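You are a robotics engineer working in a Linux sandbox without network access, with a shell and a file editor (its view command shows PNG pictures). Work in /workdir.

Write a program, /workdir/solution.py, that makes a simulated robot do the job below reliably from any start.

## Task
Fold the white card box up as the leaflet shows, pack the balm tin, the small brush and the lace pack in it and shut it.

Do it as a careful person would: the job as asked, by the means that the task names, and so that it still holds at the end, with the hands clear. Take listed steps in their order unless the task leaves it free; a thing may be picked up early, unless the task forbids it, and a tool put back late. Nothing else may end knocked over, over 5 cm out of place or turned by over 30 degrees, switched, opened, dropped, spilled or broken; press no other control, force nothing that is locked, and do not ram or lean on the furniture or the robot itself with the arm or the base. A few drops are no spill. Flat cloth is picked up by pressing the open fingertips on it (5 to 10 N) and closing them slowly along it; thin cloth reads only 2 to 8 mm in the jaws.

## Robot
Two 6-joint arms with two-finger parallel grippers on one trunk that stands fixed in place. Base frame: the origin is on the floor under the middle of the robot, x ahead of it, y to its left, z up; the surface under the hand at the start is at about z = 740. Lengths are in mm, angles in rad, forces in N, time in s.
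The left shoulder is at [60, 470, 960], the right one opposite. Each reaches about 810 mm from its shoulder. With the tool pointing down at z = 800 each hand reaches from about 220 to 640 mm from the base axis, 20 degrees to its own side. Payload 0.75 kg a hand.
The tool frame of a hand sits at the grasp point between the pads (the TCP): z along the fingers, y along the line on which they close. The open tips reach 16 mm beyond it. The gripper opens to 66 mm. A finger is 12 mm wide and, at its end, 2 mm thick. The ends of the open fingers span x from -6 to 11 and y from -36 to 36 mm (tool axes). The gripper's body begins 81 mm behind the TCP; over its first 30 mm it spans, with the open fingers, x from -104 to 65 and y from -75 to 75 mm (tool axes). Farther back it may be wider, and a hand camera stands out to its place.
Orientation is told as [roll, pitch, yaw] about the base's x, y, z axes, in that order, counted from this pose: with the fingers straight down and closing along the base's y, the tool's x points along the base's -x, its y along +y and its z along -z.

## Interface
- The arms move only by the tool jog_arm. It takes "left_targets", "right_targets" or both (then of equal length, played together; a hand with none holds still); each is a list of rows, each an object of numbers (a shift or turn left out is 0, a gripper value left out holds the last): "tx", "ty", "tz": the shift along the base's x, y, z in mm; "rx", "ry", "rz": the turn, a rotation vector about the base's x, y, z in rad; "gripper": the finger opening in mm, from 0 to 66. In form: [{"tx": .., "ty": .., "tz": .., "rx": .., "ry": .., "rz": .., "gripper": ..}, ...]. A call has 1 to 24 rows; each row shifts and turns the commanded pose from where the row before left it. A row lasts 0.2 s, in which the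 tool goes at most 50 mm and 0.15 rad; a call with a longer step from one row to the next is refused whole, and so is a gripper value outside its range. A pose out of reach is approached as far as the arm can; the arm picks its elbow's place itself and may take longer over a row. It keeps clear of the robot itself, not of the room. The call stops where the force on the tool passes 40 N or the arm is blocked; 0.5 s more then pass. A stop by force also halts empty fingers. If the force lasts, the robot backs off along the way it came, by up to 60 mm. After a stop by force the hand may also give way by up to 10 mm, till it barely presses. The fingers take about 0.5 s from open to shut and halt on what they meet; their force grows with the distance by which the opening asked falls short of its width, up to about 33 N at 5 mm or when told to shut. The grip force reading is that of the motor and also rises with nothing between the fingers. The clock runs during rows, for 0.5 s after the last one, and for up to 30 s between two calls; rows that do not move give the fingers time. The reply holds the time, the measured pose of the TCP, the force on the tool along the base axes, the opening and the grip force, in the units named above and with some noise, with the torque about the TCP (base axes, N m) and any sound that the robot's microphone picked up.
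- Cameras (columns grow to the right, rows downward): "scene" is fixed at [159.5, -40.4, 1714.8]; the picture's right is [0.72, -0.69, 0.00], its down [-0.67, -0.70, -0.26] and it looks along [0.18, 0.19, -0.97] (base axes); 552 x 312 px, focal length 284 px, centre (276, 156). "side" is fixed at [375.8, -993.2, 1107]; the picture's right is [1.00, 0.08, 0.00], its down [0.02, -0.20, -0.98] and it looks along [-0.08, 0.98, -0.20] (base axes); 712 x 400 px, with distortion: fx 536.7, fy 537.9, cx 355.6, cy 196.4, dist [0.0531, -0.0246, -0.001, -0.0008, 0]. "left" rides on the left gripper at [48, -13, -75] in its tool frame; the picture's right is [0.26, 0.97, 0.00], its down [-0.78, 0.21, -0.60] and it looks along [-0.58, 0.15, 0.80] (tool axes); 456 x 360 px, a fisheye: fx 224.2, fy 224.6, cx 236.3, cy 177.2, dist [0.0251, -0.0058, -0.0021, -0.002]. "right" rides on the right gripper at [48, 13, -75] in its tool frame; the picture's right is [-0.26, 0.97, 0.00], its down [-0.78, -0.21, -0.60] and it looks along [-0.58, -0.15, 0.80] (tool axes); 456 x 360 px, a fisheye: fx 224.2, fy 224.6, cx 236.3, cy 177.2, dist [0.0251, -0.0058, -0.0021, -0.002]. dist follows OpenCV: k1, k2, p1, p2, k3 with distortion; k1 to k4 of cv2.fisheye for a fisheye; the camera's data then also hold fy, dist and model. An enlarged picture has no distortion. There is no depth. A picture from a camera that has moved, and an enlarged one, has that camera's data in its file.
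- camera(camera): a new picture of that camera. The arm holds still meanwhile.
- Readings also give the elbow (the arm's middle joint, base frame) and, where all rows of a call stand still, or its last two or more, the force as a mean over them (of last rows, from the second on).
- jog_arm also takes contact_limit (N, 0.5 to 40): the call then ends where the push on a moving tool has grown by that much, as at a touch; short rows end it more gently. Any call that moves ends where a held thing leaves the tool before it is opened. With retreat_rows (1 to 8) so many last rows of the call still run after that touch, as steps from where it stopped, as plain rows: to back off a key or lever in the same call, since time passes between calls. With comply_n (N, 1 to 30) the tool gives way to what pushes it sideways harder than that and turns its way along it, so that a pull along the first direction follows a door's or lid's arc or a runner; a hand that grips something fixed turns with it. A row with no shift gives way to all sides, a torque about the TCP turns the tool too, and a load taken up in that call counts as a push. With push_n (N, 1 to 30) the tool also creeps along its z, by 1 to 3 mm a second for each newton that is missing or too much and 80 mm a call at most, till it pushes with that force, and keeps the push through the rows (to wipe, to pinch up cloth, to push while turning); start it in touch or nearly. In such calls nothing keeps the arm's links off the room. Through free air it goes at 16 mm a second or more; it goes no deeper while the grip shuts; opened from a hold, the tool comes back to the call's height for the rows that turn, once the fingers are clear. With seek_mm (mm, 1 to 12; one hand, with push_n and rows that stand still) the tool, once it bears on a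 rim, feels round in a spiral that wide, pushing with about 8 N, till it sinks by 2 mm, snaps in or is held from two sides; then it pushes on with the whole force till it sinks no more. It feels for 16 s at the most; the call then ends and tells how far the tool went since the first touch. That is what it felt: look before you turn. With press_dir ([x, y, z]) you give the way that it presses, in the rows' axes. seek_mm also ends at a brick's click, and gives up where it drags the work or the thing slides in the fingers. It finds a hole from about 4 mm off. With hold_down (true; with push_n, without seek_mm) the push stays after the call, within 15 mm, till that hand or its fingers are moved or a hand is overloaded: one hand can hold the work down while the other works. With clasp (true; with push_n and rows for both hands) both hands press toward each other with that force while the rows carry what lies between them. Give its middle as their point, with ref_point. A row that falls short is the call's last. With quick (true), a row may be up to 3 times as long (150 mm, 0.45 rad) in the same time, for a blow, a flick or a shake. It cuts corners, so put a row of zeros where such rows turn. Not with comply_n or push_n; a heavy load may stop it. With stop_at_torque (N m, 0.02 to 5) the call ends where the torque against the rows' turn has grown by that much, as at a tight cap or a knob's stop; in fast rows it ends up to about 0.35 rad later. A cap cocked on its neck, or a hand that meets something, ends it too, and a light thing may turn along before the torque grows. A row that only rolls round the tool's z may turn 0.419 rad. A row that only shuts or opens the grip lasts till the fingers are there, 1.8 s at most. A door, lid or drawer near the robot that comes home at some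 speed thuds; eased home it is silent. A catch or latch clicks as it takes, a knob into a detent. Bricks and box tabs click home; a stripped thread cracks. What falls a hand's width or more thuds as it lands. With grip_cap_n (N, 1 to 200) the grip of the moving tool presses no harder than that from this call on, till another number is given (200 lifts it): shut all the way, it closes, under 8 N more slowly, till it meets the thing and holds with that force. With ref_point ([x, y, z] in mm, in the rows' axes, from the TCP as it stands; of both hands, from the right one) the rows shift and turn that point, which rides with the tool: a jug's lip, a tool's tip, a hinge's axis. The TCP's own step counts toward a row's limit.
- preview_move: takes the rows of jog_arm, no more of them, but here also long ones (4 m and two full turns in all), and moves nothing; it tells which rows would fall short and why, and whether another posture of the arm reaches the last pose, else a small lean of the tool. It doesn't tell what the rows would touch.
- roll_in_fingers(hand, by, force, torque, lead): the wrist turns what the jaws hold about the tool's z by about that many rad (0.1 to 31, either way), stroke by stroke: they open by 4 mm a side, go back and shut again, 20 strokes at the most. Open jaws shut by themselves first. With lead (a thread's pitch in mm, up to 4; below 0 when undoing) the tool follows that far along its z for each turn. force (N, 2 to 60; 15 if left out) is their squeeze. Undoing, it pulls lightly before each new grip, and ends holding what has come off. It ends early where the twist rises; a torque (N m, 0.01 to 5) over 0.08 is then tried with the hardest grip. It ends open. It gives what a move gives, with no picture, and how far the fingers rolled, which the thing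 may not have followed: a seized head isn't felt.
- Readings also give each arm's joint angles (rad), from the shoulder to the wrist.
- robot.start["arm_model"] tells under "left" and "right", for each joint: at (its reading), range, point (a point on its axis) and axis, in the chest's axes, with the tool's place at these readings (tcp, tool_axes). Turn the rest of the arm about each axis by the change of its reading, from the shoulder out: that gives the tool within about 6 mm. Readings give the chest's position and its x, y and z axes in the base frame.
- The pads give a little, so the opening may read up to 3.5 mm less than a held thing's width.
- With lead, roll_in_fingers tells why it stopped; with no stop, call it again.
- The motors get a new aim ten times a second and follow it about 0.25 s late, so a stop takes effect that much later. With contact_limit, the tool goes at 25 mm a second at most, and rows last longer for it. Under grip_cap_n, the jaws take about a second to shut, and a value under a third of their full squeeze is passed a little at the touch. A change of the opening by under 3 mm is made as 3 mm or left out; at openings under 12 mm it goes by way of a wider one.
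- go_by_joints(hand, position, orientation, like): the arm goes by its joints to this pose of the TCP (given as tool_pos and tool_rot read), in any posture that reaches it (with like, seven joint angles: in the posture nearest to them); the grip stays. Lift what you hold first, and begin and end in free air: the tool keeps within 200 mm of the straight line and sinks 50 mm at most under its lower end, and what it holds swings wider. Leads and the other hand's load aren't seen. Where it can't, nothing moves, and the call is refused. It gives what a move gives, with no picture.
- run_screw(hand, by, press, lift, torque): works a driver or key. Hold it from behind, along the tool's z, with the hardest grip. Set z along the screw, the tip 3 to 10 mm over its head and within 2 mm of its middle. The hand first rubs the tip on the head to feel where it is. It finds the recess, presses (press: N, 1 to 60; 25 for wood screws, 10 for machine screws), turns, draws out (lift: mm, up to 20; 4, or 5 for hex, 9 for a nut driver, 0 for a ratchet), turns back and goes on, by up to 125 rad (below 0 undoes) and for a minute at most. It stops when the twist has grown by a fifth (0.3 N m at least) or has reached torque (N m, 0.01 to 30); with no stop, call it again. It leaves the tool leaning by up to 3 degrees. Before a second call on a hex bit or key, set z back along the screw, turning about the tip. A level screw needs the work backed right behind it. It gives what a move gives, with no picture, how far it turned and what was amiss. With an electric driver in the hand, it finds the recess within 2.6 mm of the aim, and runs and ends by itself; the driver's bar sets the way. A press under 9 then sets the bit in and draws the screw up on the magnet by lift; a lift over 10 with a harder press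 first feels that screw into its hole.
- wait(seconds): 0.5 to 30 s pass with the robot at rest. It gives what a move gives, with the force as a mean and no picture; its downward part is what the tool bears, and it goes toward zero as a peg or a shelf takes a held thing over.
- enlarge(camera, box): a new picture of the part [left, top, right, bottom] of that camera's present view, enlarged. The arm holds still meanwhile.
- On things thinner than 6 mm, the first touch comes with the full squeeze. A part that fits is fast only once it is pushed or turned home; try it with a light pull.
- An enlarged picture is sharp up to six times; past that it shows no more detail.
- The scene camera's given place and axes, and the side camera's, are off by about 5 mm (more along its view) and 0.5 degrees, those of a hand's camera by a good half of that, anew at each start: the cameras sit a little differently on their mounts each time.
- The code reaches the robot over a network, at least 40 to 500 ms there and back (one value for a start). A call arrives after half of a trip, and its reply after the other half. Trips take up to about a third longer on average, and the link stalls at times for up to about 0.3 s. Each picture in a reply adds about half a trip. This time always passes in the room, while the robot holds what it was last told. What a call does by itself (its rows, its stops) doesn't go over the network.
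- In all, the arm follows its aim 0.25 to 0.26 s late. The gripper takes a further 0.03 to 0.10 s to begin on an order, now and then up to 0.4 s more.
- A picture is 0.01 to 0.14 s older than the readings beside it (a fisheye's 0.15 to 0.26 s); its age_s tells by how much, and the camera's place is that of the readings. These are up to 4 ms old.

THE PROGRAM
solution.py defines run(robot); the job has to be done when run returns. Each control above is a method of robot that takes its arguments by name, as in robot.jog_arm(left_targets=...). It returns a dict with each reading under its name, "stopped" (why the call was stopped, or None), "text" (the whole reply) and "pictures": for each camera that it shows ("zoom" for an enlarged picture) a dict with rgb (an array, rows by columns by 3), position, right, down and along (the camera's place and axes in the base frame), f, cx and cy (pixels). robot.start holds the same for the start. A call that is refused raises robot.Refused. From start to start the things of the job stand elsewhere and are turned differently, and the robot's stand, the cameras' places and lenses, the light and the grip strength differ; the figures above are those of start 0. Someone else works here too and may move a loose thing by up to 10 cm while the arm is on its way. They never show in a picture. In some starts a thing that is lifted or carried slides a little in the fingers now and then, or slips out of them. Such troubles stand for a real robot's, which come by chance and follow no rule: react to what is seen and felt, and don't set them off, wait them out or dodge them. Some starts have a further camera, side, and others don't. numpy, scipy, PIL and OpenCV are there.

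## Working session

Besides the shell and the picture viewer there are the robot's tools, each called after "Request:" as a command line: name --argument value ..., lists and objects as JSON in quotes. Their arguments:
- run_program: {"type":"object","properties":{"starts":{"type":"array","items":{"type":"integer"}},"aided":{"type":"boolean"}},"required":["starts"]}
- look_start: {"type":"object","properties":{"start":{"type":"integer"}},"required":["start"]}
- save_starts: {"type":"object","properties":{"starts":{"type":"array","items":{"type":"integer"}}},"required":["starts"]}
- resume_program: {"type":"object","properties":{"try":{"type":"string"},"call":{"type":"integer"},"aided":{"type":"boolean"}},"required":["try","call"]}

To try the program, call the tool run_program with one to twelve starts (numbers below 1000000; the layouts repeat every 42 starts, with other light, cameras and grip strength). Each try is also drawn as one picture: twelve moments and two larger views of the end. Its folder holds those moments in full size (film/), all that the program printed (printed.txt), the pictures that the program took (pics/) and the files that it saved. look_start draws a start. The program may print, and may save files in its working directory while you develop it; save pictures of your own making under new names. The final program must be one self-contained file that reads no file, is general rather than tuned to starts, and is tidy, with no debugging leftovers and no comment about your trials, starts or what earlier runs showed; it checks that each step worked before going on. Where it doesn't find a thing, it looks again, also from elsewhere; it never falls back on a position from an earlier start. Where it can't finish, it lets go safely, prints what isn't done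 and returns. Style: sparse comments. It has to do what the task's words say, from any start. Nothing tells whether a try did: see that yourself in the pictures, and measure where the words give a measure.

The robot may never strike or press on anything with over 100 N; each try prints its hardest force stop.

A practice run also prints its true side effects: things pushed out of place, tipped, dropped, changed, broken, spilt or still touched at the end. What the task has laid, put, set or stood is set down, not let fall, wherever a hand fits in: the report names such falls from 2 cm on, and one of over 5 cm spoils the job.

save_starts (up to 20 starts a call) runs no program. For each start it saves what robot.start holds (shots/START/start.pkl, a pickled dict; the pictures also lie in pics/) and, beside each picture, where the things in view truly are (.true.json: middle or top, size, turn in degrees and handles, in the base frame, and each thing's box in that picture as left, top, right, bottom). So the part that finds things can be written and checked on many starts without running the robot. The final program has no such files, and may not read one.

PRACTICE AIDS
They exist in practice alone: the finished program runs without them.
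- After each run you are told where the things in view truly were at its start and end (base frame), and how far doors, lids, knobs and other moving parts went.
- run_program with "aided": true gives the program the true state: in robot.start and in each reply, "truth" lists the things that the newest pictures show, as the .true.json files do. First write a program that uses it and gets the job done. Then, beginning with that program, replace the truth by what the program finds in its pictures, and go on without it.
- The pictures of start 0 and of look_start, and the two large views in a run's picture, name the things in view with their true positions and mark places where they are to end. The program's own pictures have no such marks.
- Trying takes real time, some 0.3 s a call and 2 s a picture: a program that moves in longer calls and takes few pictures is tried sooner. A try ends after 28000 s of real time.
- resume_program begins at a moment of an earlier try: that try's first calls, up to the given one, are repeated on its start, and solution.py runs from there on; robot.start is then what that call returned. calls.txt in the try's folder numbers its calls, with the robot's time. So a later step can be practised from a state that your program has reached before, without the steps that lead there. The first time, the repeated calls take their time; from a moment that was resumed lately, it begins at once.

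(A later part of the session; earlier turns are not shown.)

```bash
cd /workdir/dev; cat p15_kin.py p30_view.py p35_track.py p45_body.py
```

```text
SHOULDER = {"left": vec(60, 470, 960), "right": vec(60, -470, 960)}
HANDED = {"left": -1.0, "right": 1.0}
JOINT_LOW = vec(-3.05, -1.81, 0.035, -3.05, -1.83, -3.05)
JOINT_HIGH = vec(3.05, 1.22, 3.10, 3.05, 2.19, 3.05)
UPPER_ARM, FOREARM, WRIST = vec(60, 0, 300), 300.0, 199.7
FLANGE = np.array([[0, 0, 1.0], [0, 1, 0], [-1, 0, 0]])
TIP = frame(p=(2.9, 0, 16))


def chain(hand, q):
    """The tool's frame, with each joint's axis and a point on it."""
    s = HANDED[hand]
    R, p, axes, points = np.eye(3), SHOULDER[hand], [], []
    for axis, angle, link in ((s * EZ, q[0], 0 * EX), (EY, q[1], UPPER_ARM), (EY, q[2] - np.pi / 2, FOREARM * EX),
                              (s * EX, q[3], 0 * EX), (EY, q[4], WRIST * EX), (s * EX, q[5], 0 * EX)):
        axes.append(R @ axis)
        points.append(p)
        R = R @ rot(axis * angle)
        p = p + R @ link
    return frame(R @ FLANGE, p), np.array(axes), np.array(points)


def joints_for(hand, T):
    """Elbow-up joint angles for tool frames; the arm is stretched where one is out of reach."""
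    s, upper = HANDED[hand], np.linalg.norm(UPPER_ARM)
    x, y, z = np.moveaxis(T[..., :3, 3] - WRIST * T[..., :3, 2] - SHOULDER[hand], -1, 0)
    d, swing = np.clip(np.sqrt(x * x + y * y + z * z), 60, upper + FOREARM - 0.01), np.arctan2(y, x)
    lean = np.arctan2(np.hypot(x, y), z) - np.arccos((upper ** 2 + d * d - FOREARM ** 2) / (2 * upper * d))
    bend = np.pi - np.arccos((upper ** 2 + FOREARM ** 2 - d * d) / (2 * upper * FOREARM))
    kink = np.arctan2(UPPER_ARM[0], UPPER_ARM[2])
    forearm = Rotation.from_euler("ZY", np.c_[np.ravel(swing), np.ravel(lean + bend) - np.pi / 2])
    M = forearm.inv().as_matrix().reshape(T[..., :3, :3].shape) @ T[..., :3, :3] @ FLANGE.T
    return np.stack([s * swing, lean - kink, bend + kink, s * np.arctan2(M[..., 1, 0], -M[..., 2, 0]),
                     np.arccos(M[..., 0, 0].clip(-1, 1)), s * np.arctan2(M[..., 0, 1], M[..., 0, 2])], -1)


def nearest_wrist(q, near):
    """The same tool frame with the wrist turned the way that lies nearest to the given joint angles."""
    ways = [q.copy(), q * vec(1, 1, 1, 1, -1, 1) + vec(0, 0, 0, np.pi, 0, np.pi)]
    for way in ways:
        way[3::2] += 2 * np.pi * np.round((near[3::2] - way[3::2]) / (2 * np.pi))
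    return min(ways, key=lambda way: abs(way - near).sum())


def sample(image, uv):
    return cv2.remap(image, uv[..., 0].astype(np.float32), uv[..., 1].astype(np.float32), cv2.INTER_LINEAR,
                     borderMode=cv2.BORDER_REPLICATE)


def disc(radius):
    return cv2.getStructuringElement(cv2.MORPH_ELLIPSE, (2 * int(radius) + 1,) * 2)


class View:
    """A picture with its camera."""

    def __init__(self, pic):
        self.rgb = np.asarray(pic["rgb"])
        self.h, self.w = self.rgb.shape[:2]
        axes = Rotation.from_matrix(np.array([pic["right"], pic["down"], pic["along"]], float).T).as_matrix()
        self.pose = frame(axes, pic["position"])
        self.focal = vec(pic["f"], pic.get("fy", pic["f"]))
        self.centre = vec(pic["cx"], pic["cy"]) - 0.5
        self.dist = np.asarray(pic["dist"], float) if pic.get("model") == "fisheye" else None
        self.colour = cv2.GaussianBlur(self.rgb.astype(np.float32), (0, 0), 0.6)
        self.grey = self.colour.mean(-1)

    def pixel(self, P):
        """Camera coordinates to pixels."""
        if self.dist is None:
            return P[..., :2] / np.maximum(P[..., 2:], 1.0) * self.focal + self.centre
        r = np.maximum(np.hypot(P[..., 0], P[..., 1]), 1e-9)
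        a = np.arctan2(r, P[..., 2]).clip(0, 1.4)
        bent = a * np.polyval([*self.dist[::-1], 1], a * a)
        return P[..., :2] * (bent / r)[..., None] * self.focal + self.centre

    def project(self, P):
        return self.pixel(apply(inv(self.pose), P))

    def inside(self, uv, margin=2):
        ok = (uv >= margin).all(-1) & (uv[..., 0] < self.w - 1 - margin) & (uv[..., 1] < self.h - 1 - margin)
        if self.dist is not None:
            ok &= np.linalg.norm(uv - self.centre, axis=-1) < 236 - margin
        return ok

    def fingers(self):
        """Where a hand's camera sees the robot."""
        if self.dist is None:
            return np.zeros_like(self.grey)
        dull = np.ptp(self.colour, axis=-1) < 8 + 0.25 * self.grey
        dark = cv2.morphologyEx((dull & (self.grey < 0.45 * np.percentile(self.grey, 90))).astype(np.uint8),
                                cv2.MORPH_OPEN, disc(2))
        parts = cv2.connectedComponents(dark)[1]
        return cv2.dilate((np.isin(parts, parts[-1]) * dark).astype(np.float32), disc(4))

    def normals(self, C, P, along, off):
        """Pixels of edge points, with the picture's normals there; C takes the points to camera coordinates."""
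        uv = self.pixel(apply(C, P))
        t = unit_rows(self.pixel(apply(C, P + 0.1 * along)) - uv)
        n = np.stack([t[:, 1], -t[:, 0]], 1)
        return uv, n * np.sign((n * (self.pixel(apply(C, P + 0.1 * off)) - uv)).sum(1))[:, None]


def finger_outline(opening):
    """Points on the fingers' outline in the tool frame, with tangent and outward direction."""
    P, along, off = [], [], []
    for s in (-1, 1):
        y = s * (opening / 2 + 0.35)
        far, near, outer = vec(-1.89, y, 16), vec(7.74, y, 16), vec(7.74, y + s * 2.77, 16)
        for start, way, span, count, outward in (
                (far, vec(-0.351, s * 0.095, -1), (2, 50), 20, -EX), (near, far - near, (0.15, 0.85), 6, EZ),
                (outer, vec(0.216, s * 0.391, -1), (2, 22), 12, s * EY)):
            P += [start + k * way for k in np.linspace(*span, count)]
            along += [way] * count
            off += [outward] * count
    return np.array(P), np.array(along), np.array(off)


def find_mount(view, lens, opening):
    """The hand camera's true frame on the tool, from where it sees the fingers; None if they don't stand out."""
    outline, spread, x = finger_outline(opening), vec(3, 3, 3, 0.01, 0.01, 0.01), np.zeros(6)

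    def mount(x):
        return frame(rot(x[3:]), x[:3]) @ lens

    def misses(x):
        return ((found - view.pixel(apply(inv(mount(x)), outline[0]))) * n).sum(1) * strong
    for reach in (14, 10, 6, 4, 3, 2, 2):
        uv, n = view.normals(inv(mount(x)), *outline)
        steps = np.arange(-reach - 1, reach + 1.01, 0.25)
        profile = sample(view.grey, uv[:, None] + steps[:, None] * n[:, None])
        rise, at = profile[:, 8:] - profile[:, :-8], steps[4:-4]
        best = (rise * np.exp(-0.5 * (at / reach) ** 2) / (profile[:, :-8] + 10) ** 0.7).argmax(1)
        weight = np.maximum(rise, 0) ** 3 * (abs(at - at[best][:, None]) < 1.6) + 1e-9
        found, strong = uv + (weight @ at / weight.sum(1))[:, None] * n, rise[np.arange(len(uv)), best] > 12
        x = least_squares(lambda x: np.r_[misses(x) / max(0.3, reach / 5), x / spread], x, x_scale=spread,
                          loss="cauchy", max_nfev=20).x
    return mount(x) if (strong & (abs(misses(x)) < 0.5)).mean() > 0.75 else None


def whiteness(view):
    """1 on the card's faces, 0 on wood and cut edges, nan on the robot."""
    warm = (view.colour[..., 0] - view.colour[..., 2]) / (view.grey + 6)
    level = np.percentile(view.grey, 90)
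    white = np.percentile(warm[view.grey > 0.6 * level], 8) + 0.04
    shade = view.grey / (cv2.morphologyEx(view.grey, cv2.MORPH_CLOSE, disc(5)) + 1)
    image = (1 - (warm - white) / 0.45).clip(0, 1) * ((shade - 0.35) / 0.55).clip(0, 1)
    dark = (view.grey < 0.36 * level) & ((warm < white + 0.25) | (view.grey < 0.15 * level))
    image[cv2.dilate(cv2.morphologyEx(dark.astype(np.uint8), cv2.MORPH_OPEN, disc(3)), disc(2)) > 0] = np.nan
    return image.astype(np.float32)


class Evidence:
    """For each direction and pixel, how much speaks for an end of the card near by."""

    def __init__(self, view, white, slack):
        self.view, layers = view, []
        uv = np.stack(np.meshgrid(np.arange(view.w), np.arange(view.h)), -1)
        for angle in np.arange(16) * np.pi / 8:
            n = vec(np.cos(angle), np.sin(angle))
            step = sum(sample(white, uv - 1.7 * n + k * n[::-1] * (1, -1)) - sample(white, uv + 1.7 * n + k * n[::-1] * (1, -1))
                       for k in (-2, 2)) / 2
            known = np.nan_to_num(step).clip(0, 0.6)
            score = (cv2.dilate(known, disc(slack)) + cv2.dilate(known, disc(max(1, slack / 2)))) / 2 - 0.22
            layers.append(np.where(np.isnan(step) | ~view.inside(uv, 3), 0, score))
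        self.layers = np.array(layers, np.float32)

    def score(self, uv, n):
        layer = np.round(np.arctan2(n[:, 1], n[:, 0]) * 8 / np.pi).astype(int) % 16
        ij = np.round(uv).astype(int)
        return self.layers[layer, ij[..., 1].clip(0, self.view.h - 1), ij[..., 0].clip(0, self.view.w - 1)].sum(-1)


PART = {"left": slice(0, 6), "right": slice(6, 12), "scene": slice(12, 18), "pose": slice(18, 21),
        "hinges": slice(21, 35), "wobble": slice(35, 41)}
JOINT_DOUBT = np.radians([1.5, 0.7, 0.7, 3.5, 2.5, 3.0])


class Tracker:
    """Kalman filter over the joints' and the scene camera's offsets, the box's place and its creases' angles."""

    def __init__(self):
        self.x = np.zeros(41)
        self.cov = np.diag(np.r_[JOINT_DOUBT, JOINT_DOUBT, 5, 5, 8, [0.009] * 3, [1] * 3, [0.3] * 14, [1] * 6] ** 2)

    @property
    def pose(self):
        return planar(*self.x[PART["pose"]], TABLE + HALF)

    @property
    def angles(self):
        return dict(zip(HINGES, self.x[PART["hinges"]]))

    def doubt(self, name):
        i = PART["hinges"].start + HINGES.index(name)
        return np.sqrt(self.cov[i, i])

    def reset(self, part, value, spread):
        self.x[part], self.cov[part], self.cov[:, part] = value, 0, 0
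        self.cov[part, part] = np.diag(np.square(spread))

    def expect(self, name, angle, spread):
        i = PART["hinges"].start + HINGES.index(name)
        self.reset(slice(i, i + 1), angle, [spread])

    def moved(self, far=10.0, angle=4.0, to=None):
        to = self.pose if to is None else to
        self.reset(PART["pose"], (*to[:2, 3], yaw_of(to)), (far, far, angle))

    def shaken(self, names, spread):
        for name in names:
            self.expect(name, self.angles[name], np.hypot(self.doubt(name), spread))

    def camera(self, given, arm):
        """The camera's true frame, and how it shifts and turns with each entry of the state."""
        moves = np.zeros((6, len(self.x)))
        if arm is None:
            offset = self.x[PART["scene"]]
            T = frame(rot(offset[3:]) @ given[:3, :3], given[:3, 3] + offset[:3])
            centres = [("scene", T[:3, 3])]
        else:
            T, centres = arm.true(given @ inv(arm.lens)) @ arm.mount, []
            _, axes, points = chain(arm.hand, arm.joints + arm.offsets)
            moves[:, PART[arm.hand]] = np.vstack([np.cross(points, axes).T, axes.T])
        wobble, pivot = self.x[PART["wobble"]], apply(T, 100 * EZ)
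        for part, centre in centres + [("wobble", pivot)]:
            moves[:, PART[part]] = np.block([[np.eye(3), np.cross(centre, np.eye(3)).T], [np.zeros((3, 3)), np.eye(3)]])
        spin = np.radians(1) * np.r_[np.cross(self.pose[:3, 3], EZ), EZ]
        moves[:, PART["pose"]] = -np.c_[np.eye(6)[:, :2], spin]
        return frame(p=wobble[:3]) @ about(rot(wobble[3:]), pivot) @ T, moves

    def search_pose(self, view, white, camera, spread):
        mm = np.linalg.norm(camera[:3, 3] - self.pose[:3, 3]) / view.focal[0]
        firm = np.ones(len(NAMES), bool)
        for name in HINGES:
            firm[carried_by(name)] &= self.doubt(name) < 8
        reach, start = 2.5 * spread, self.x[PART["pose"]].copy()
        while True:
            step = max(reach[0] / 12, 2.5 * mm)
            evidence = Evidence(view, white, min(12, max(2, 0.8 * step / mm)))
            C = inv(camera) @ self.pose
            *border, panel = card_borders(panel_frames(self.angles), inv(C)[:3, 3], view.focal[0])
            P, along, off = (v[firm[panel]][::2] for v in border)
            shifts = grid(*[np.arange(-reach[0], reach[0] + 1, step)] * 2, [0])
            best = (-np.inf,)
            for yaw in np.arange(-reach[2], reach[2] + 0.1, step / 3):
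                place = self.x[PART["pose"]] + yaw * EZ
                C = inv(camera) @ planar(*place, TABLE + HALF)
                uv = view.pixel(apply(C, P) + (shifts @ camera[:3, :3])[:, None])
                score = evidence.score(uv, view.normals(C, P, along, off)[1])
                score = score - 0.2 * (((place + shifts - start) / spread) ** 2).sum(1)
                best = max(best, (score.max(), *(place + shifts[score.argmax()])))
            self.x[PART["pose"]] = best[1:]
            if step <= 2.5 * mm:
                return
            reach = 1.6 * vec(step, step, step / 3)

    def search_hinges(self, view, white, camera):
        loose = [name for name in HINGES if self.doubt(name) > 3]
        evidence, C, start = Evidence(view, white, 2), inv(camera) @ self.pose, self.angles
        for name in loose * (2 if len(loose) > 1 else 1):
            scores, spread = [], self.doubt(name)
            for angle in np.arange(max(-25, start[name] - 3 * spread), min(125, start[name] + 3 * spread), 2.0):
                border = card_borders(panel_frames({**self.angles, name: angle}), inv(C)[:3, 3], view.focal[0])
                score = evidence.score(*view.normals(C, *border[:3]))
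                scores.append((score - 0.3 * ((angle - start[name]) / spread) ** 2, angle))
            self.x[PART["hinges"].start + HINGES.index(name)] = max(scores)[1]

    def measure(self, view, white, camera, moves, reach):
        """Distances from the model's borders to the picture's, and how the state changes them."""
        frames, C = panel_frames(self.angles), inv(camera) @ self.pose
        P, along, off, panel = card_borders(frames, inv(C)[:3, 3], view.focal[0])
        uv, n = view.normals(C, P, along, off)
        steps = np.arange(-reach - 2, reach + 2.01, 0.5)
        profile = sum(sample(white, (uv + k * n[:, ::-1] * (1, -1))[:, None] + steps[:, None] * n[:, None])
                      for k in (-1.5, 0, 1.5)) / 3
        drop, at = profile[:, :-5] - profile[:, 5:], steps[:-5] + 1.25
        open_to_view = view.inside(uv, 4) & ~np.isnan(drop[:, abs(at) < 2]).any(1)
        drop = np.nan_to_num(drop)
        best = (drop.clip(0, 0.6) * np.exp(-0.5 * (at / reach) ** 2) + 0.2 * drop).argmax(1)
        weight = drop.clip(0) ** 3 * (abs(at - at[best][:, None]) < 1.6) + 1e-9
        found = open_to_view & (drop[np.arange(len(P)), best] > 0.2)
        W = apply(self.pose, P)
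        g = np.stack([((view.pixel(apply(inv(camera), W + 0.01 * e)) - uv) * n).sum(1) * 100 for e in np.eye(3)], 1)
        A = -np.hstack([g, np.cross(W, g)]) @ moves
        for k, name in enumerate(HINGES):
            F, (_, point, axis, _) = self.pose @ frames[k + 1], PANELS[name]
            swing = np.cross(F[:3, :3] @ vec(*axis, 0), W - apply(F, (*point, 0)))
            A[:, PART["hinges"].start + k] = np.isin(panel, carried_by(name)) * (swing * g).sum(1) * np.radians(1)
        return A[found], (weight @ at / weight.sum(1))[found], panel[found], panel[open_to_view]

    def update(self, view, arm, wobble=1.0):
        """Fits the state to a picture; it is kept, and True returned, only if the outline then matches."""
        self.reset(PART["wobble"], 0, wobble * vec(0.6, 0.6, 0.6, 0.004, 0.004, 0.004))
        white, before = whiteness(view), self.x.copy()
        camera, moves = self.camera(view.pose, arm)
        spread = np.sqrt(np.diag(moves @ self.cov @ moves.T))
        lever = np.c_[np.eye(3), np.cross(np.eye(3), self.pose[:3, 3]).T] @ moves
        far = np.sqrt(np.diag(lever @ self.cov @ lever.T)[:2].max())
        rough = np.degrees(spread[3:5].max()) > 1
        if far > 2.5:
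            self.search_pose(view, white, camera, vec(far, far, np.degrees(spread[5])))
        self.search_hinges(view, white, camera)
        trust = inv(self.cov)
        for reach in (24, 16, 10, 7) * int(rough) + (5, 4, 3, 2):
            A, y, found, visible = self.measure(view, white, *self.camera(view.pose, arm), reach)
            change = np.zeros(len(before))
            for k in range(5):
                scale = max(0.7, reach / (1.5 + k))
                weight = 1 / (2.5 * scale * (1 + ((y - A @ change) / scale) ** 2)) ** 2
                H = A.T @ (A * weight[:, None]) + trust
                change = np.linalg.solve(H, A.T @ (weight * y) - trust @ (self.x - before))
            self.x += change
        close = found[abs(y - A @ change) < 1.2]
        self.matched, self.visible = (np.bincount(p, minlength=len(NAMES)) for p in (close, visible))
        if len(close) < max(35, 0.6 * len(visible)):
            self.x[:] = before
            return False
        self.cov = inv(H)
        return True


def block(x, y, h, step=14.0):
    axes = [np.linspace(a, b, int(np.ceil((b - a) / step)) + 1) for a, b in (x, y, (-h[1], -h[0]))]
    P = np.stack(np.meshgrid(*axes), -1).reshape(-1, 3)
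    return P[((P == P.min(0)) | (P == P.max(0))).any(1)]


BODY = np.vstack([block((-30, 30), (-75, 75), (97, 121)), block((-112, -30), (-24, 24), (106, 158)),
                  block((30, 68), (-36, 36), (76, 120)), block((-36, 36), (-36, 36), (121, 250), 20)])


def gripper(opening):
    """Points on the gripper's surface, in the fingertip frame."""
    h = np.arange(0, 97, 8.0)
    wide, thick = np.interp(h, (0, 20, 62), (5, 10, 30)), np.interp(h, (0, 62), (2, 26))
    fingers = [np.stack([a * wide, b * (opening / 2 + c * thick), -h], 1)
               for a in (-1, 0, 1) for b in (-1, 1) for c in (0, 1)]
    return np.vstack(fingers + [BODY])


def clearance(P, Q):
    return cKDTree(P).query(Q)[0].min()
```

```bash
cd /workdir/dev; cat p60_cell.py p70_fold.py
```

```text
BOX = np.eye(4)


class Move:
    """One way to do a step: frames that a hand passes through, with its opening and a price on top."""

    def __init__(self, arm, poses, opening, price=0.0, **how):
        self.arm, self.poses, self.opening, self.price = arm, np.array(poses), opening, price
        self.__dict__.update(how)

    def points(self, least=0.0):
        hand = gripper(self.opening)
        return np.vstack([apply(T, hand[-hand[:, 2] >= least]) for T in self.poses])


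def spread_over(places, points):
    return points @ places[:, :3, :3].swapaxes(1, 2) + places[:, None, :3, 3]


def nearness(tree, points, room):
    return (max(0, room - tree.query(points, distance_upper_bound=room)[0].min()) / (room / 4)) ** 2


def keep_off(moves, points, room=8.0, least=60.0):
    """Adds a price to each move for bringing the hand, from so far above its tips on, near to these points."""
    tree = cKDTree(points)
    for move in moves:
        move.price += nearness(tree, move.points(least), room)
    return moves


def alone(moves):
    return [(0, move) for move in moves]


def together(first, second):
    trees, points = [cKDTree(move.points()) for move in first], [move.points() for move in second]
    return [(nearness(tree, P, 32), a, b) for a, tree in zip(first, trees) for b, P in zip(second, points)]


def pins(arm, xs, ys, angles):
    """Ways to hold the box down with two fingertips; of the given rows, earlier ones hold better."""
    moves = [Move(arm, [stance(BOX, (x, y, HALF), 0, pitch * HANDED[arm.hand], flip)], 60, pitch / 40 + abs(y - ys[0]) / 40)
             for x, y, pitch, flip in grid(xs, ys, (12, 22, 32), (0, 1))]
    card = card_points(angles)
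    return sorted(keep_off(moves, card[card[:, 2] > 10], 8, 0), key=lambda move: move.price)[:36]


class Cell:
    """The two arms and what they know of the bench."""

    def __init__(self, robot):
        self.robot, self.box, self.bench, self.things = robot, Tracker(), None, {}
        self.left, self.right = self.arms = [Arm(robot, hand, self.box.x[PART[hand]]) for hand in SHOULDER]
        self.left.other, self.right.other = self.right, self.left

    def park(self, *arms):
        for arm in arms:
            T = frame(DOWN, (270, -470 * HANDED[arm.hand], TABLE + 360))
            if gap(arm.pose, T)[0] > 40:
                arm.travel(T, None, self.headroom() + 40, 30)

    def scene(self, middle=None, across=None):
        """A scene picture; with a point given, an enlarged one of so many mm round it."""
        if middle is None:
            return View(self.robot.camera(camera="scene")["pictures"]["scene"])
        whole = View(self.robot.start["pictures"]["scene"])
        half = min(across / np.linalg.norm(whole.pose[:3, 3] - middle) * whole.focal[0], whole.h) / 2 * vec(whole.w / whole.h, 1)
        corner = (whole.project(middle) - half).clip(0, vec(whole.w, whole.h) - 2 * half)
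        return View(self.robot.enlarge(camera="scene", box=[int(v) for v in (*corner, *corner + 2 * half)])["pictures"]["zoom"])

    def picture(self, arm):
        view = arm.picture()
        arm.lens = inv(arm.read) @ view.pose if arm.lens is None else arm.lens
        arm.mount = find_mount(view, arm.lens, arm.width) if arm.mount is None else arm.mount
        return view

    def overlook(self):
        """Finds the box from above, with both arms out of the way."""
        self.park(*self.arms)
        for far, angle, loose in ((6, 2, 0), (25, 10, 6), (70, 25, 12)):
            self.box.moved(far, angle)
            self.box.shaken(HINGES, loose)
            if self.box.update(self.scene(apply(self.box.pose, (0, 55, 0)), 500 + 2 * far), None):
                return
        raise Stuck("the box can't be made out")

    def look(self, arm):
        view = arm.picture()
        if self.box.update(view, arm):
            return True
        self.box.moved(20, 8)
        return self.box.update(view, arm)

    def hover(self, arm, T, grip=66):
        """Goes to a frame given on the box, and looks at the box from there."""
        for _ in range(4):
            far, angle = gap(arm.pose, self.box.pose @ T)
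            if far > 100 or angle > 60:
                arm.travel(self.box.pose @ T, grip, self.headroom(), 8)
            else:
                arm.go(self.box.pose @ T, grip, 6, 2)
            if not self.look(arm):
                self.overlook()
            elif gap(arm.pose, self.box.pose @ T)[0] < 25:
                return
        arm.travel(self.box.pose @ T, grip, self.headroom())

    def inspect(self, arm, hinges, views):
        """Looks from one of these frames after the other, till the hinges' angles are known."""
        for T in views:
            self.hover(arm, T)
            if max(map(self.box.doubt, hinges)) < 3.5 * len(hinges):
                return
        self.overlook()

    def headroom(self):
        return TABLE + max(110, card_points(self.box.angles)[:, 2].max() + 40)

    def calibrate(self, arm):
        """Looks at the blank from several postures, which shows the offsets of the arm's joints."""
        if arm is self.left:
            views = ((0, 70, 180, 0, 0, 0), (30, -10, 120, 35, 25, 0), (-20, 130, 130, -30, -20, 15), (0, 120, 130, 110, 0, -20),
                     (0, 0, 120, 170, -20, 0))
        else:
            views = ((0, -190, 170, 180, 0, 15), (-40, -170, 130, 140, 20, 15), (40, -170, 130, 215, -15, 15))
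        for x, y, z, heading, lean, pitch in views:
            at = apply(self.box.pose, (x, y, z))[:2] - SHOULDER[arm.hand][:2]
            at = SHOULDER[arm.hand][:2] + at * min(1, 640 / np.linalg.norm(at))
            arm.travel(arm.tipped(stance(planar(*at, heading), z * EZ, lean, pitch)), 66, within=15)
            view = self.picture(arm)
            if arm.mount is not None:
                self.box.update(view, arm)
        if arm.mount is None:
            arm.mount = arm.lens

    def survey(self):
        for arm in self.arms:
            self.picture(arm)
        self.park(*self.arms)
        whole = self.scene()
        for y in (250, 150, 350):
            self.box.moved(70, 22, planar(420, y, 0))
            if self.box.update(whole, None):
                break
        self.overlook()
        self.calibrate(self.left)
        self.overlook()
        whole = self.scene()
        patch = Patch(whole, self.box.camera(whole.pose, None)[0], (100, -560), (900, 840), 3.0)
        card = card_polygons(self.box.pose, self.box.angles)
        movable = patch.mask(card, 7)
        patch.settle(patch.mask(card, 40) & ~movable)
        for name in THINGS:
            hidden = patch.known & movable
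            patch.known &= ~hidden
            self.things[name] = patch.find(name, vec(450, 0), 380)[0]
            movable |= patch.mask([patch.solid(name, self.things[name])], 12)
        self.bench = Bench(patch, movable)

    def cost(self, move, places):
        """What speaks against a move with its frames set on each of these places."""
        poses, points = places[:, None] @ move.poses, move.points()
        P = spread_over(places, np.r_[points[points[:, 2] < 30], points[::7]])
        high = self.bench.at(self.bench.height, P)
        depth = np.where(high > 10, high + TABLE + 6 - P[..., 2], 0).max(1).clip(0)
        beyond = np.where(P[..., 2] < TABLE + 12, self.bench.front + 16 - P[..., 0], 0).max(1).clip(0)
        return move.price + move.arm.strain(poses) + (depth / 8) ** 2 + (beyond / 5) ** 2

    def rank(self, ways, places):
        """The cost of each way (a price, and a move for one hand or for each) at each place."""
        costs = {move: self.cost(move, places) for move in {move for way in ways for move in way[1:]}}
        return np.array([price + sum(costs[move] for move in moves) for price, *moves in ways])

    def choose(self, ways):
        return ways[self.rank(ways, self.box.pose[None]).argmin()][1:]

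    def place_for(self, steps, later=(), angles=None, start=None):
        """The best place for the box: the steps (each a list of ways) have to go well there, the later ones should."""
        start, bench = self.box.pose if start is None else start, self.bench
        angles = self.box.angles if angles is None else angles
        yaws = np.arange(-45, 46, 9.0) if max(angles.get("sideL", 0), angles.get("sideR", 0)) > 60 else [yaw_of(start)]
        spots = np.r_[[(*start[:2, 3], yaw_of(start))], grid(np.arange(275, 600, 15.0), np.arange(-60, 420, 15.0), yaws)]
        outline = card_points(angles, 14)
        outline = outline[outline[:, 2] < 70][::5]
        places, halfway = (np.array([planar(*p, TABLE + HALF) for p in s]) for s in (spots, (spots + spots[0]) / 2))
        room, passing = (bench.at(bench.room, spread_over(T, outline)).min(1) for T in (places, halfway))
        total = ((20 - room).clip(0) / 6) ** 2 + ((min(8, room[0]) - passing).clip(0) / 4) ** 2
        total += ((bench.front + 70 - spots[:, 0]).clip(0) / 5) ** 2 + 1.5 + np.linalg.norm(spots[:, :2] - spots[0, :2], axis=1) / 200
        total[0] = ((3 - room[0]).clip(0) / 4) ** 2
        for weight, most, group in ((1.0, np.inf, steps), (0.3, 8.0, later)):
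            for ways in group:
                keep = total <= np.partition(total, min(len(total) - 1, 60))[:61].max() + 10
                places, total = places[keep], total[keep]
                total += weight * self.rank(ways, places).min(0).clip(0, most)
        DEV["total"] = total.min()
        return places[total.argmin()]

    def ready_for(self, steps, later=(), enough=0.0):
        """Shifts the box to where these steps go well, unless they cost no more than enough where it is."""
        room = self.bench.at(self.bench.room, apply(self.box.pose, card_points(self.box.angles, 14))).min()
        if room > 3 and sum(self.rank(ways, self.box.pose[None]).min() for ways in steps) < enough:
            return False
        goal = self.place_for(steps, later)
        far, angle = gap(goal, self.box.pose)
        if far > 12 or angle > 5:
            say(now(), "shift", fmt(self.box.pose), fmt(goal), round(DEV["total"], 1))
            self.shift(goal)
        return far > 12 or angle > 5

    def pin(self, move):
        """Holds the box down with two fingertips."""
        self.hover(move.arm, raised(move.poses[0], 70), move.opening)
        move.arm.go(raised(self.box.pose @ move.poses[0], 8), within=4, tries=2)
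        move.arm.press(20)

    def unpin(self, move):
        move.arm.play([move.arm.pose @ frame(p=-25 * EZ), raised(move.arm.pose @ frame(p=-60 * EZ), 25)])

    def holds(self):
        """Ways to take hold of the box: by a standing side wall, or else with two fingertips on its floor."""
        moves = []
        for name, s in (("sideL", -1), ("sideR", 1)):
            for flip, pitch, y in grid((0, 1), (-30, -15, 0, 15, 30), (-15, 15)):
                T = stance(BOX, (s * 91.5, y, 24), 0, pitch, flip)
                if self.box.angles[name] > 60:
                    moves.append(Move(self.left, [T], 34, abs(pitch) / 30, wall=name))
                    moves.append(Move(self.right, [T], 34, abs(pitch) / 30, wall=name))
        if not moves:
            moves = [Move(self.left, [stance(planar(0, 0, heading, HALF), 0 * EZ, 0, pitch)], 66, abs(pitch) / 30, wall=None)
                     for heading, pitch in grid(np.arange(0, 360, 45), (-20, 0, 20))]
        return keep_off(moves, card_points(self.box.angles))

    def shift(self, goal, far=10.0, angle=4.0):
        for _ in range(3):
            off = gap(self.box.pose, goal)
            if off[0] < far and off[1] < angle:
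                return
            moves = self.holds()
            for share in (1, 0.7, 0.4):
                stop = between(self.box.pose, goal, share)
                costs = [self.cost(move, np.array([self.box.pose, stop])).sum() for move in moves]
                if min(costs) < 9:
                    break
            move = moves[int(np.argmin(costs))]
            arm, T = move.arm, move.poses[0]
            self.park(arm.other)
            self.hover(arm, raised(T, 75), move.opening)
            if move.wall:
                arm.go(self.box.pose @ T, within=3)
                arm.grip(0, 25)
                lift, first = arm.pose[2, 3] + 2 - (stop @ T)[2, 3], self.box.pose
                arm.play([raised(between(first, stop, k / 8) @ T, lift) for k in range(1, 9)], step=16, swing=4)
                arm.go(raised(stop @ T, lift), within=4, tries=2)
                self.box.moved(8, 3, arm.pose @ inv(T))
                self.box.shaken([move.wall], 3)
                arm.grip(move.opening)
            else:
                arm.go(raised(self.box.pose @ T, 8), within=4, tries=2)
                arm.press(16)
                arm.slide(stop @ T, 15)
                self.box.moved(15, 6, arm.pose @ inv(T))
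            arm.nudge(75 * EZ)
            if not self.look(arm):
                self.overlook()
            far, angle = far + 3, angle + 1


# name: where along the crease the fingers work, heading toward the parent, width of the panel
CREASES = {"sideL": ((-91.5, 0), 0, 49.5), "sideR": ((91.5, 0), 180, 49.5), "inner": ((0, -123.5), 90, 51.5),
           "flap": ((0, 253.6), -90, 40.4), "wingL": ((-87.2, 200), 0, 41.3), "wingR": ((87.2, 200), 180, 41.3)}
MOST_LEAN = 38.0
SWEEP = [(0, 46, -7), (9, 42, -7), (17, 37, -7), (24, 30, -7), (31, 22, -6)]


def on_panel(reach, angle):
    return vec(-reach * np.cos(np.radians(angle)), 0, reach * np.sin(np.radians(angle)))


class Pinch:
    """Bends a panel with one hand: one tip pins the parent while the other finger carries the panel up and over."""

    def __init__(self, cell, name):
        at, heading, self.width = CREASES[name]
        self.cell, self.name, self.crease = cell, name, planar(*at, heading, 0)
        self.hinges = ["top", "inner"] if name == "inner" else [name]

    @property
    def angle(self):
        return sum(self.cell.box.angles[hinge] for hinge in self.hinges)

    def ways(self):
        moves = []
        for flip, pitch in grid((0, 1), (0, -0.5, 0.5)):
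            poses = [stance(self.crease, (pin, 0, 3), lean, lean * pitch, flip, opening / 2)
                     for pin, lean, opening in ((62 - self.width, 0, 66), (25, 20, 55), (38, MOST_LEAN, 30))]
            looks_away = poses[0][:2, 0] @ unit(vec(0, 60) - poses[0][:2, 3])
            moves.append(Move(self.cell.left, poses, 66, 0.4 * (1 + looks_away) + abs(pitch), flip=flip, pitch=pitch))
        return alone(moves)

    def hand(self, pin, z, lean, opening):
        return self.cell.box.pose @ stance(self.crease, (pin, 0, z), lean, max(lean, 0) * self.move.pitch, self.move.flip, opening / 2)

    def lift(self, attempt):
        """The first bend of a flat panel, whose edge only friction carries."""
        arm, pin, lean = self.move.arm, 62 - self.width, -2.7
        cap, push, force = DEV["variant"](attempt)
        arm.go(self.hand(pin, 7, lean, 66), within=1.2)
        arm.press(force)
        arm.grip(0, cap)
        trace("gripped", arm)
        opening = arm.width
        arm.play([self.hand(pin + push * share, 0, to, opening) for share, to in ((0.5, 3), (1, 14), (1, 26), (1, 40))],
                 start=self.hand(pin, 0, lean, opening), swing=7.5)
        trace("lifted", arm)
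        return pin, 40, opening

    def bend(self, peak):
        arm, width, angle = self.move.arm, self.width, self.angle
        pin, lean, planned = min(46.0, 62.0 + on_panel(width, angle)[0]), 2.0, 66.0

        def opening_at(lean, panel):
            across = np.radians(panel - lean)
            reach = width if panel - lean < 90 else pin * np.sin(np.radians(lean)) / np.sin(across)
            return pin * np.cos(np.radians(lean)) + reach * np.cos(across) + 1
        arm.go(self.hand(pin, 7, lean, 66), within=1.2)
        arm.press(17)
        for _ in range(20):
            opening = arm.width
            touching = arm.squeeze > 5 or opening < opening_at(lean, max(angle, lean) + 6) - 4
            sliding = opening < opening_at(lean, 55 + lean)
            ease = np.clip((arm.force[2] - (24 if sliding else 20)) / 4, -2, 2)
            to = min(MOST_LEAN, lean + 7) if touching else lean
            asked = max(opening - 6, opening_at(MOST_LEAN, min(peak, 155)))
            expected = opening - 2 if arm.squeeze > 5 and not sliding else asked
            arm.play([self.hand(pin, ease, to, expected)], [asked], start=self.hand(pin, 0, lean, planned), swing=3.6,
                     grip_cap_n=22 if sliding else 11)
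            done = lean == MOST_LEAN and arm.width > opening - 1.5
            lean, planned = to, expected
            trace("tilted", arm)
            if done:
                break
        trace("peak", arm)
        if peak > 160 and pin > width and arm.width < opening_at(MOST_LEAN, 125):
            arm.play([self.hand(pin, 0, 8, planned)], start=self.hand(pin, 0, lean, planned), swing=3.6, grip_cap_n=30)
            trace("flattened", arm)
            arm.play([self.hand(pin, 0, lean, planned)], start=self.hand(pin, 0, 8, planned))
        return pin, lean, planned

    def let_go(self, pin, lean, planned):
        openings = list(np.arange(self.move.arm.width, 66, 5.0)) + [66]
        poses = [self.hand(pin, 1.5 + 6 * (k / len(openings)) ** 2, lean * (1 - 0.7 * k / len(openings)), w) for k, w in enumerate(openings)]
        self.move.arm.play(poses, openings, start=self.hand(pin, 0, lean, planned))
        self.move.arm.play([self.hand(pin, 65, 0, 66)])

    def fold(self, wanted, peak, later, rounds=16):
        """Bends again and again till the panel rests at the wanted angle."""
        cell = self.cell
        for attempt in range(rounds + 1):
            if attempt == 0:
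                cell.ready_for([self.ways()], later, 2.5)
            self.move, = cell.choose(self.ways())
            cell.inspect(self.move.arm, self.hinges, [stance(self.crease, (x, 0, 100), flip=self.move.flip) @ frame(p=60 * EX) for x in (55, -60)])
            note_round(self, attempt)
            first = self.angle
            if first >= wanted or attempt == rounds:
                return first
            if cell.ready_for([self.ways()], later, 4):
                continue
            self.move.arm.play([self.hand(62 + on_panel(self.width, first)[0], z, 0, 66) for z in (95, on_panel(self.width, first)[2] + 25)])
            self.let_go(*(self.lift(attempt) if first < 9 else self.bend(peak)))
            peak += 4 * (first > wanted - 15)
            cell.box.moved(8, 2.5)
            for hinge in self.hinges:
                cell.box.expect(hinge, min(first + 14, wanted) / len(self.hinges), 16 / len(self.hinges))


class Ear:
    """Sweeps an ear in with one finger while the other backs its side wall, then shuts the jaws on both."""

    def __init__(self, cell, name):
        self.cell, self.name = cell, name
        self.side, self.end = (1 if name[-1] == "R" else -1), (1 if name[0] == "b" else -1)

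    def hand(self, along, inner, outer, pitch, flip, wall=82.0):
        """The fingers so far along the wall from the ear's crease, and so far inside it."""
        x = self.side * (91.5 - on_panel(38, wall)[0] - (inner + outer) / 2)
        return stance(BOX, (x, self.end * (68.2 - along) + 10 * np.tan(np.radians(pitch)), 27), 0, pitch, flip)

    def ways(self, angles):
        arm = self.cell.left if self.end > 0 else self.cell.right
        sweeps = [Move(arm, [self.hand(*at, pitch, flip) for at in ((-54, -16, -16), (-9, 46, -8), (31, 22, -6))], 30,
                       (pitch / 20) ** 2, pitch=pitch, flip=flip) for pitch, flip in grid(-self.end * vec(0, 12, 24), (0, 1))]
        return together(sweeps, pins(arm.other, (0, -25 * self.side), (-10, -25, -98) if self.end > 0 else (20, 35, 50), angles))

    def sweep(self, move, shut):
        box, arm = self.cell.box, move.arm
        first, wall = box.angles[self.name], box.angles["side" + self.name[-1]]

        def hand(along, inner, outer):
            return box.pose @ self.hand(along, inner, outer, move.pitch, move.flip, wall)

        def follow(steps):
            arm.play([hand(*step) for step in steps], [inner - outer for _, inner, outer in steps], grip_cap_n=25)

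        def circling(angle):
            along, _, inner = on_panel(46, angle) + (-9, 0, np.interp(angle - first, (0, 25), (-8, 2)))
            return along, inner, min(inner, -8)
        start = circling(first - 10)
        arm.play([raised(hand(*start), 60)], [start[1] - start[2]])
        arm.go(raised(hand(*start), 32), within=3)
        arm.go(hand(*start), within=3, tries=2)
        trace("behind", arm)
        follow([circling(a) for a in np.arange(first - 2, 91, 7)] + SWEEP)
        arm.go(hand(31, 22, -6), within=2.5, tries=2)
        trace("swept", arm)
        arm.play([hand(31, shut - 2, -2)] * 3, [shut] * 3, grip_cap_n=16)
        trace("shut", arm)
        follow(SWEEP[::-1] + [(-12, 44, -8)])
        arm.nudge(45 * EZ)

    def fold(self, wanted=87, rounds=5):
        cell, shut = self.cell, 15.0
        move, pin = cell.choose(self.ways(cell.box.angles))
        view = self.hand(0, 20, -8, move.pitch, move.flip)
        cell.park(move.arm)
        cell.pin(pin)
        for attempt in range(rounds + 1):
            cell.hover(move.arm, raised(view, 75) @ frame(p=40 * EX))
            say(now(), "ear", self.name, attempt, "est %.0f true %.0f" % (cell.box.angles[self.name], TRUE["ang"][self.name]), move.pitch, move.flip, changes())
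            if cell.box.angles[self.name] >= wanted or attempt == rounds:
                break
            pin.arm.press(18)
            self.sweep(move, shut)
            cell.box.moved(3, 1.5)
            cell.box.expect(self.name, 84, 12)
            cell.box.shaken(["side" + self.name[-1]], 3)
            shut = max(6, shut - 3)
        cell.unpin(pin)
```

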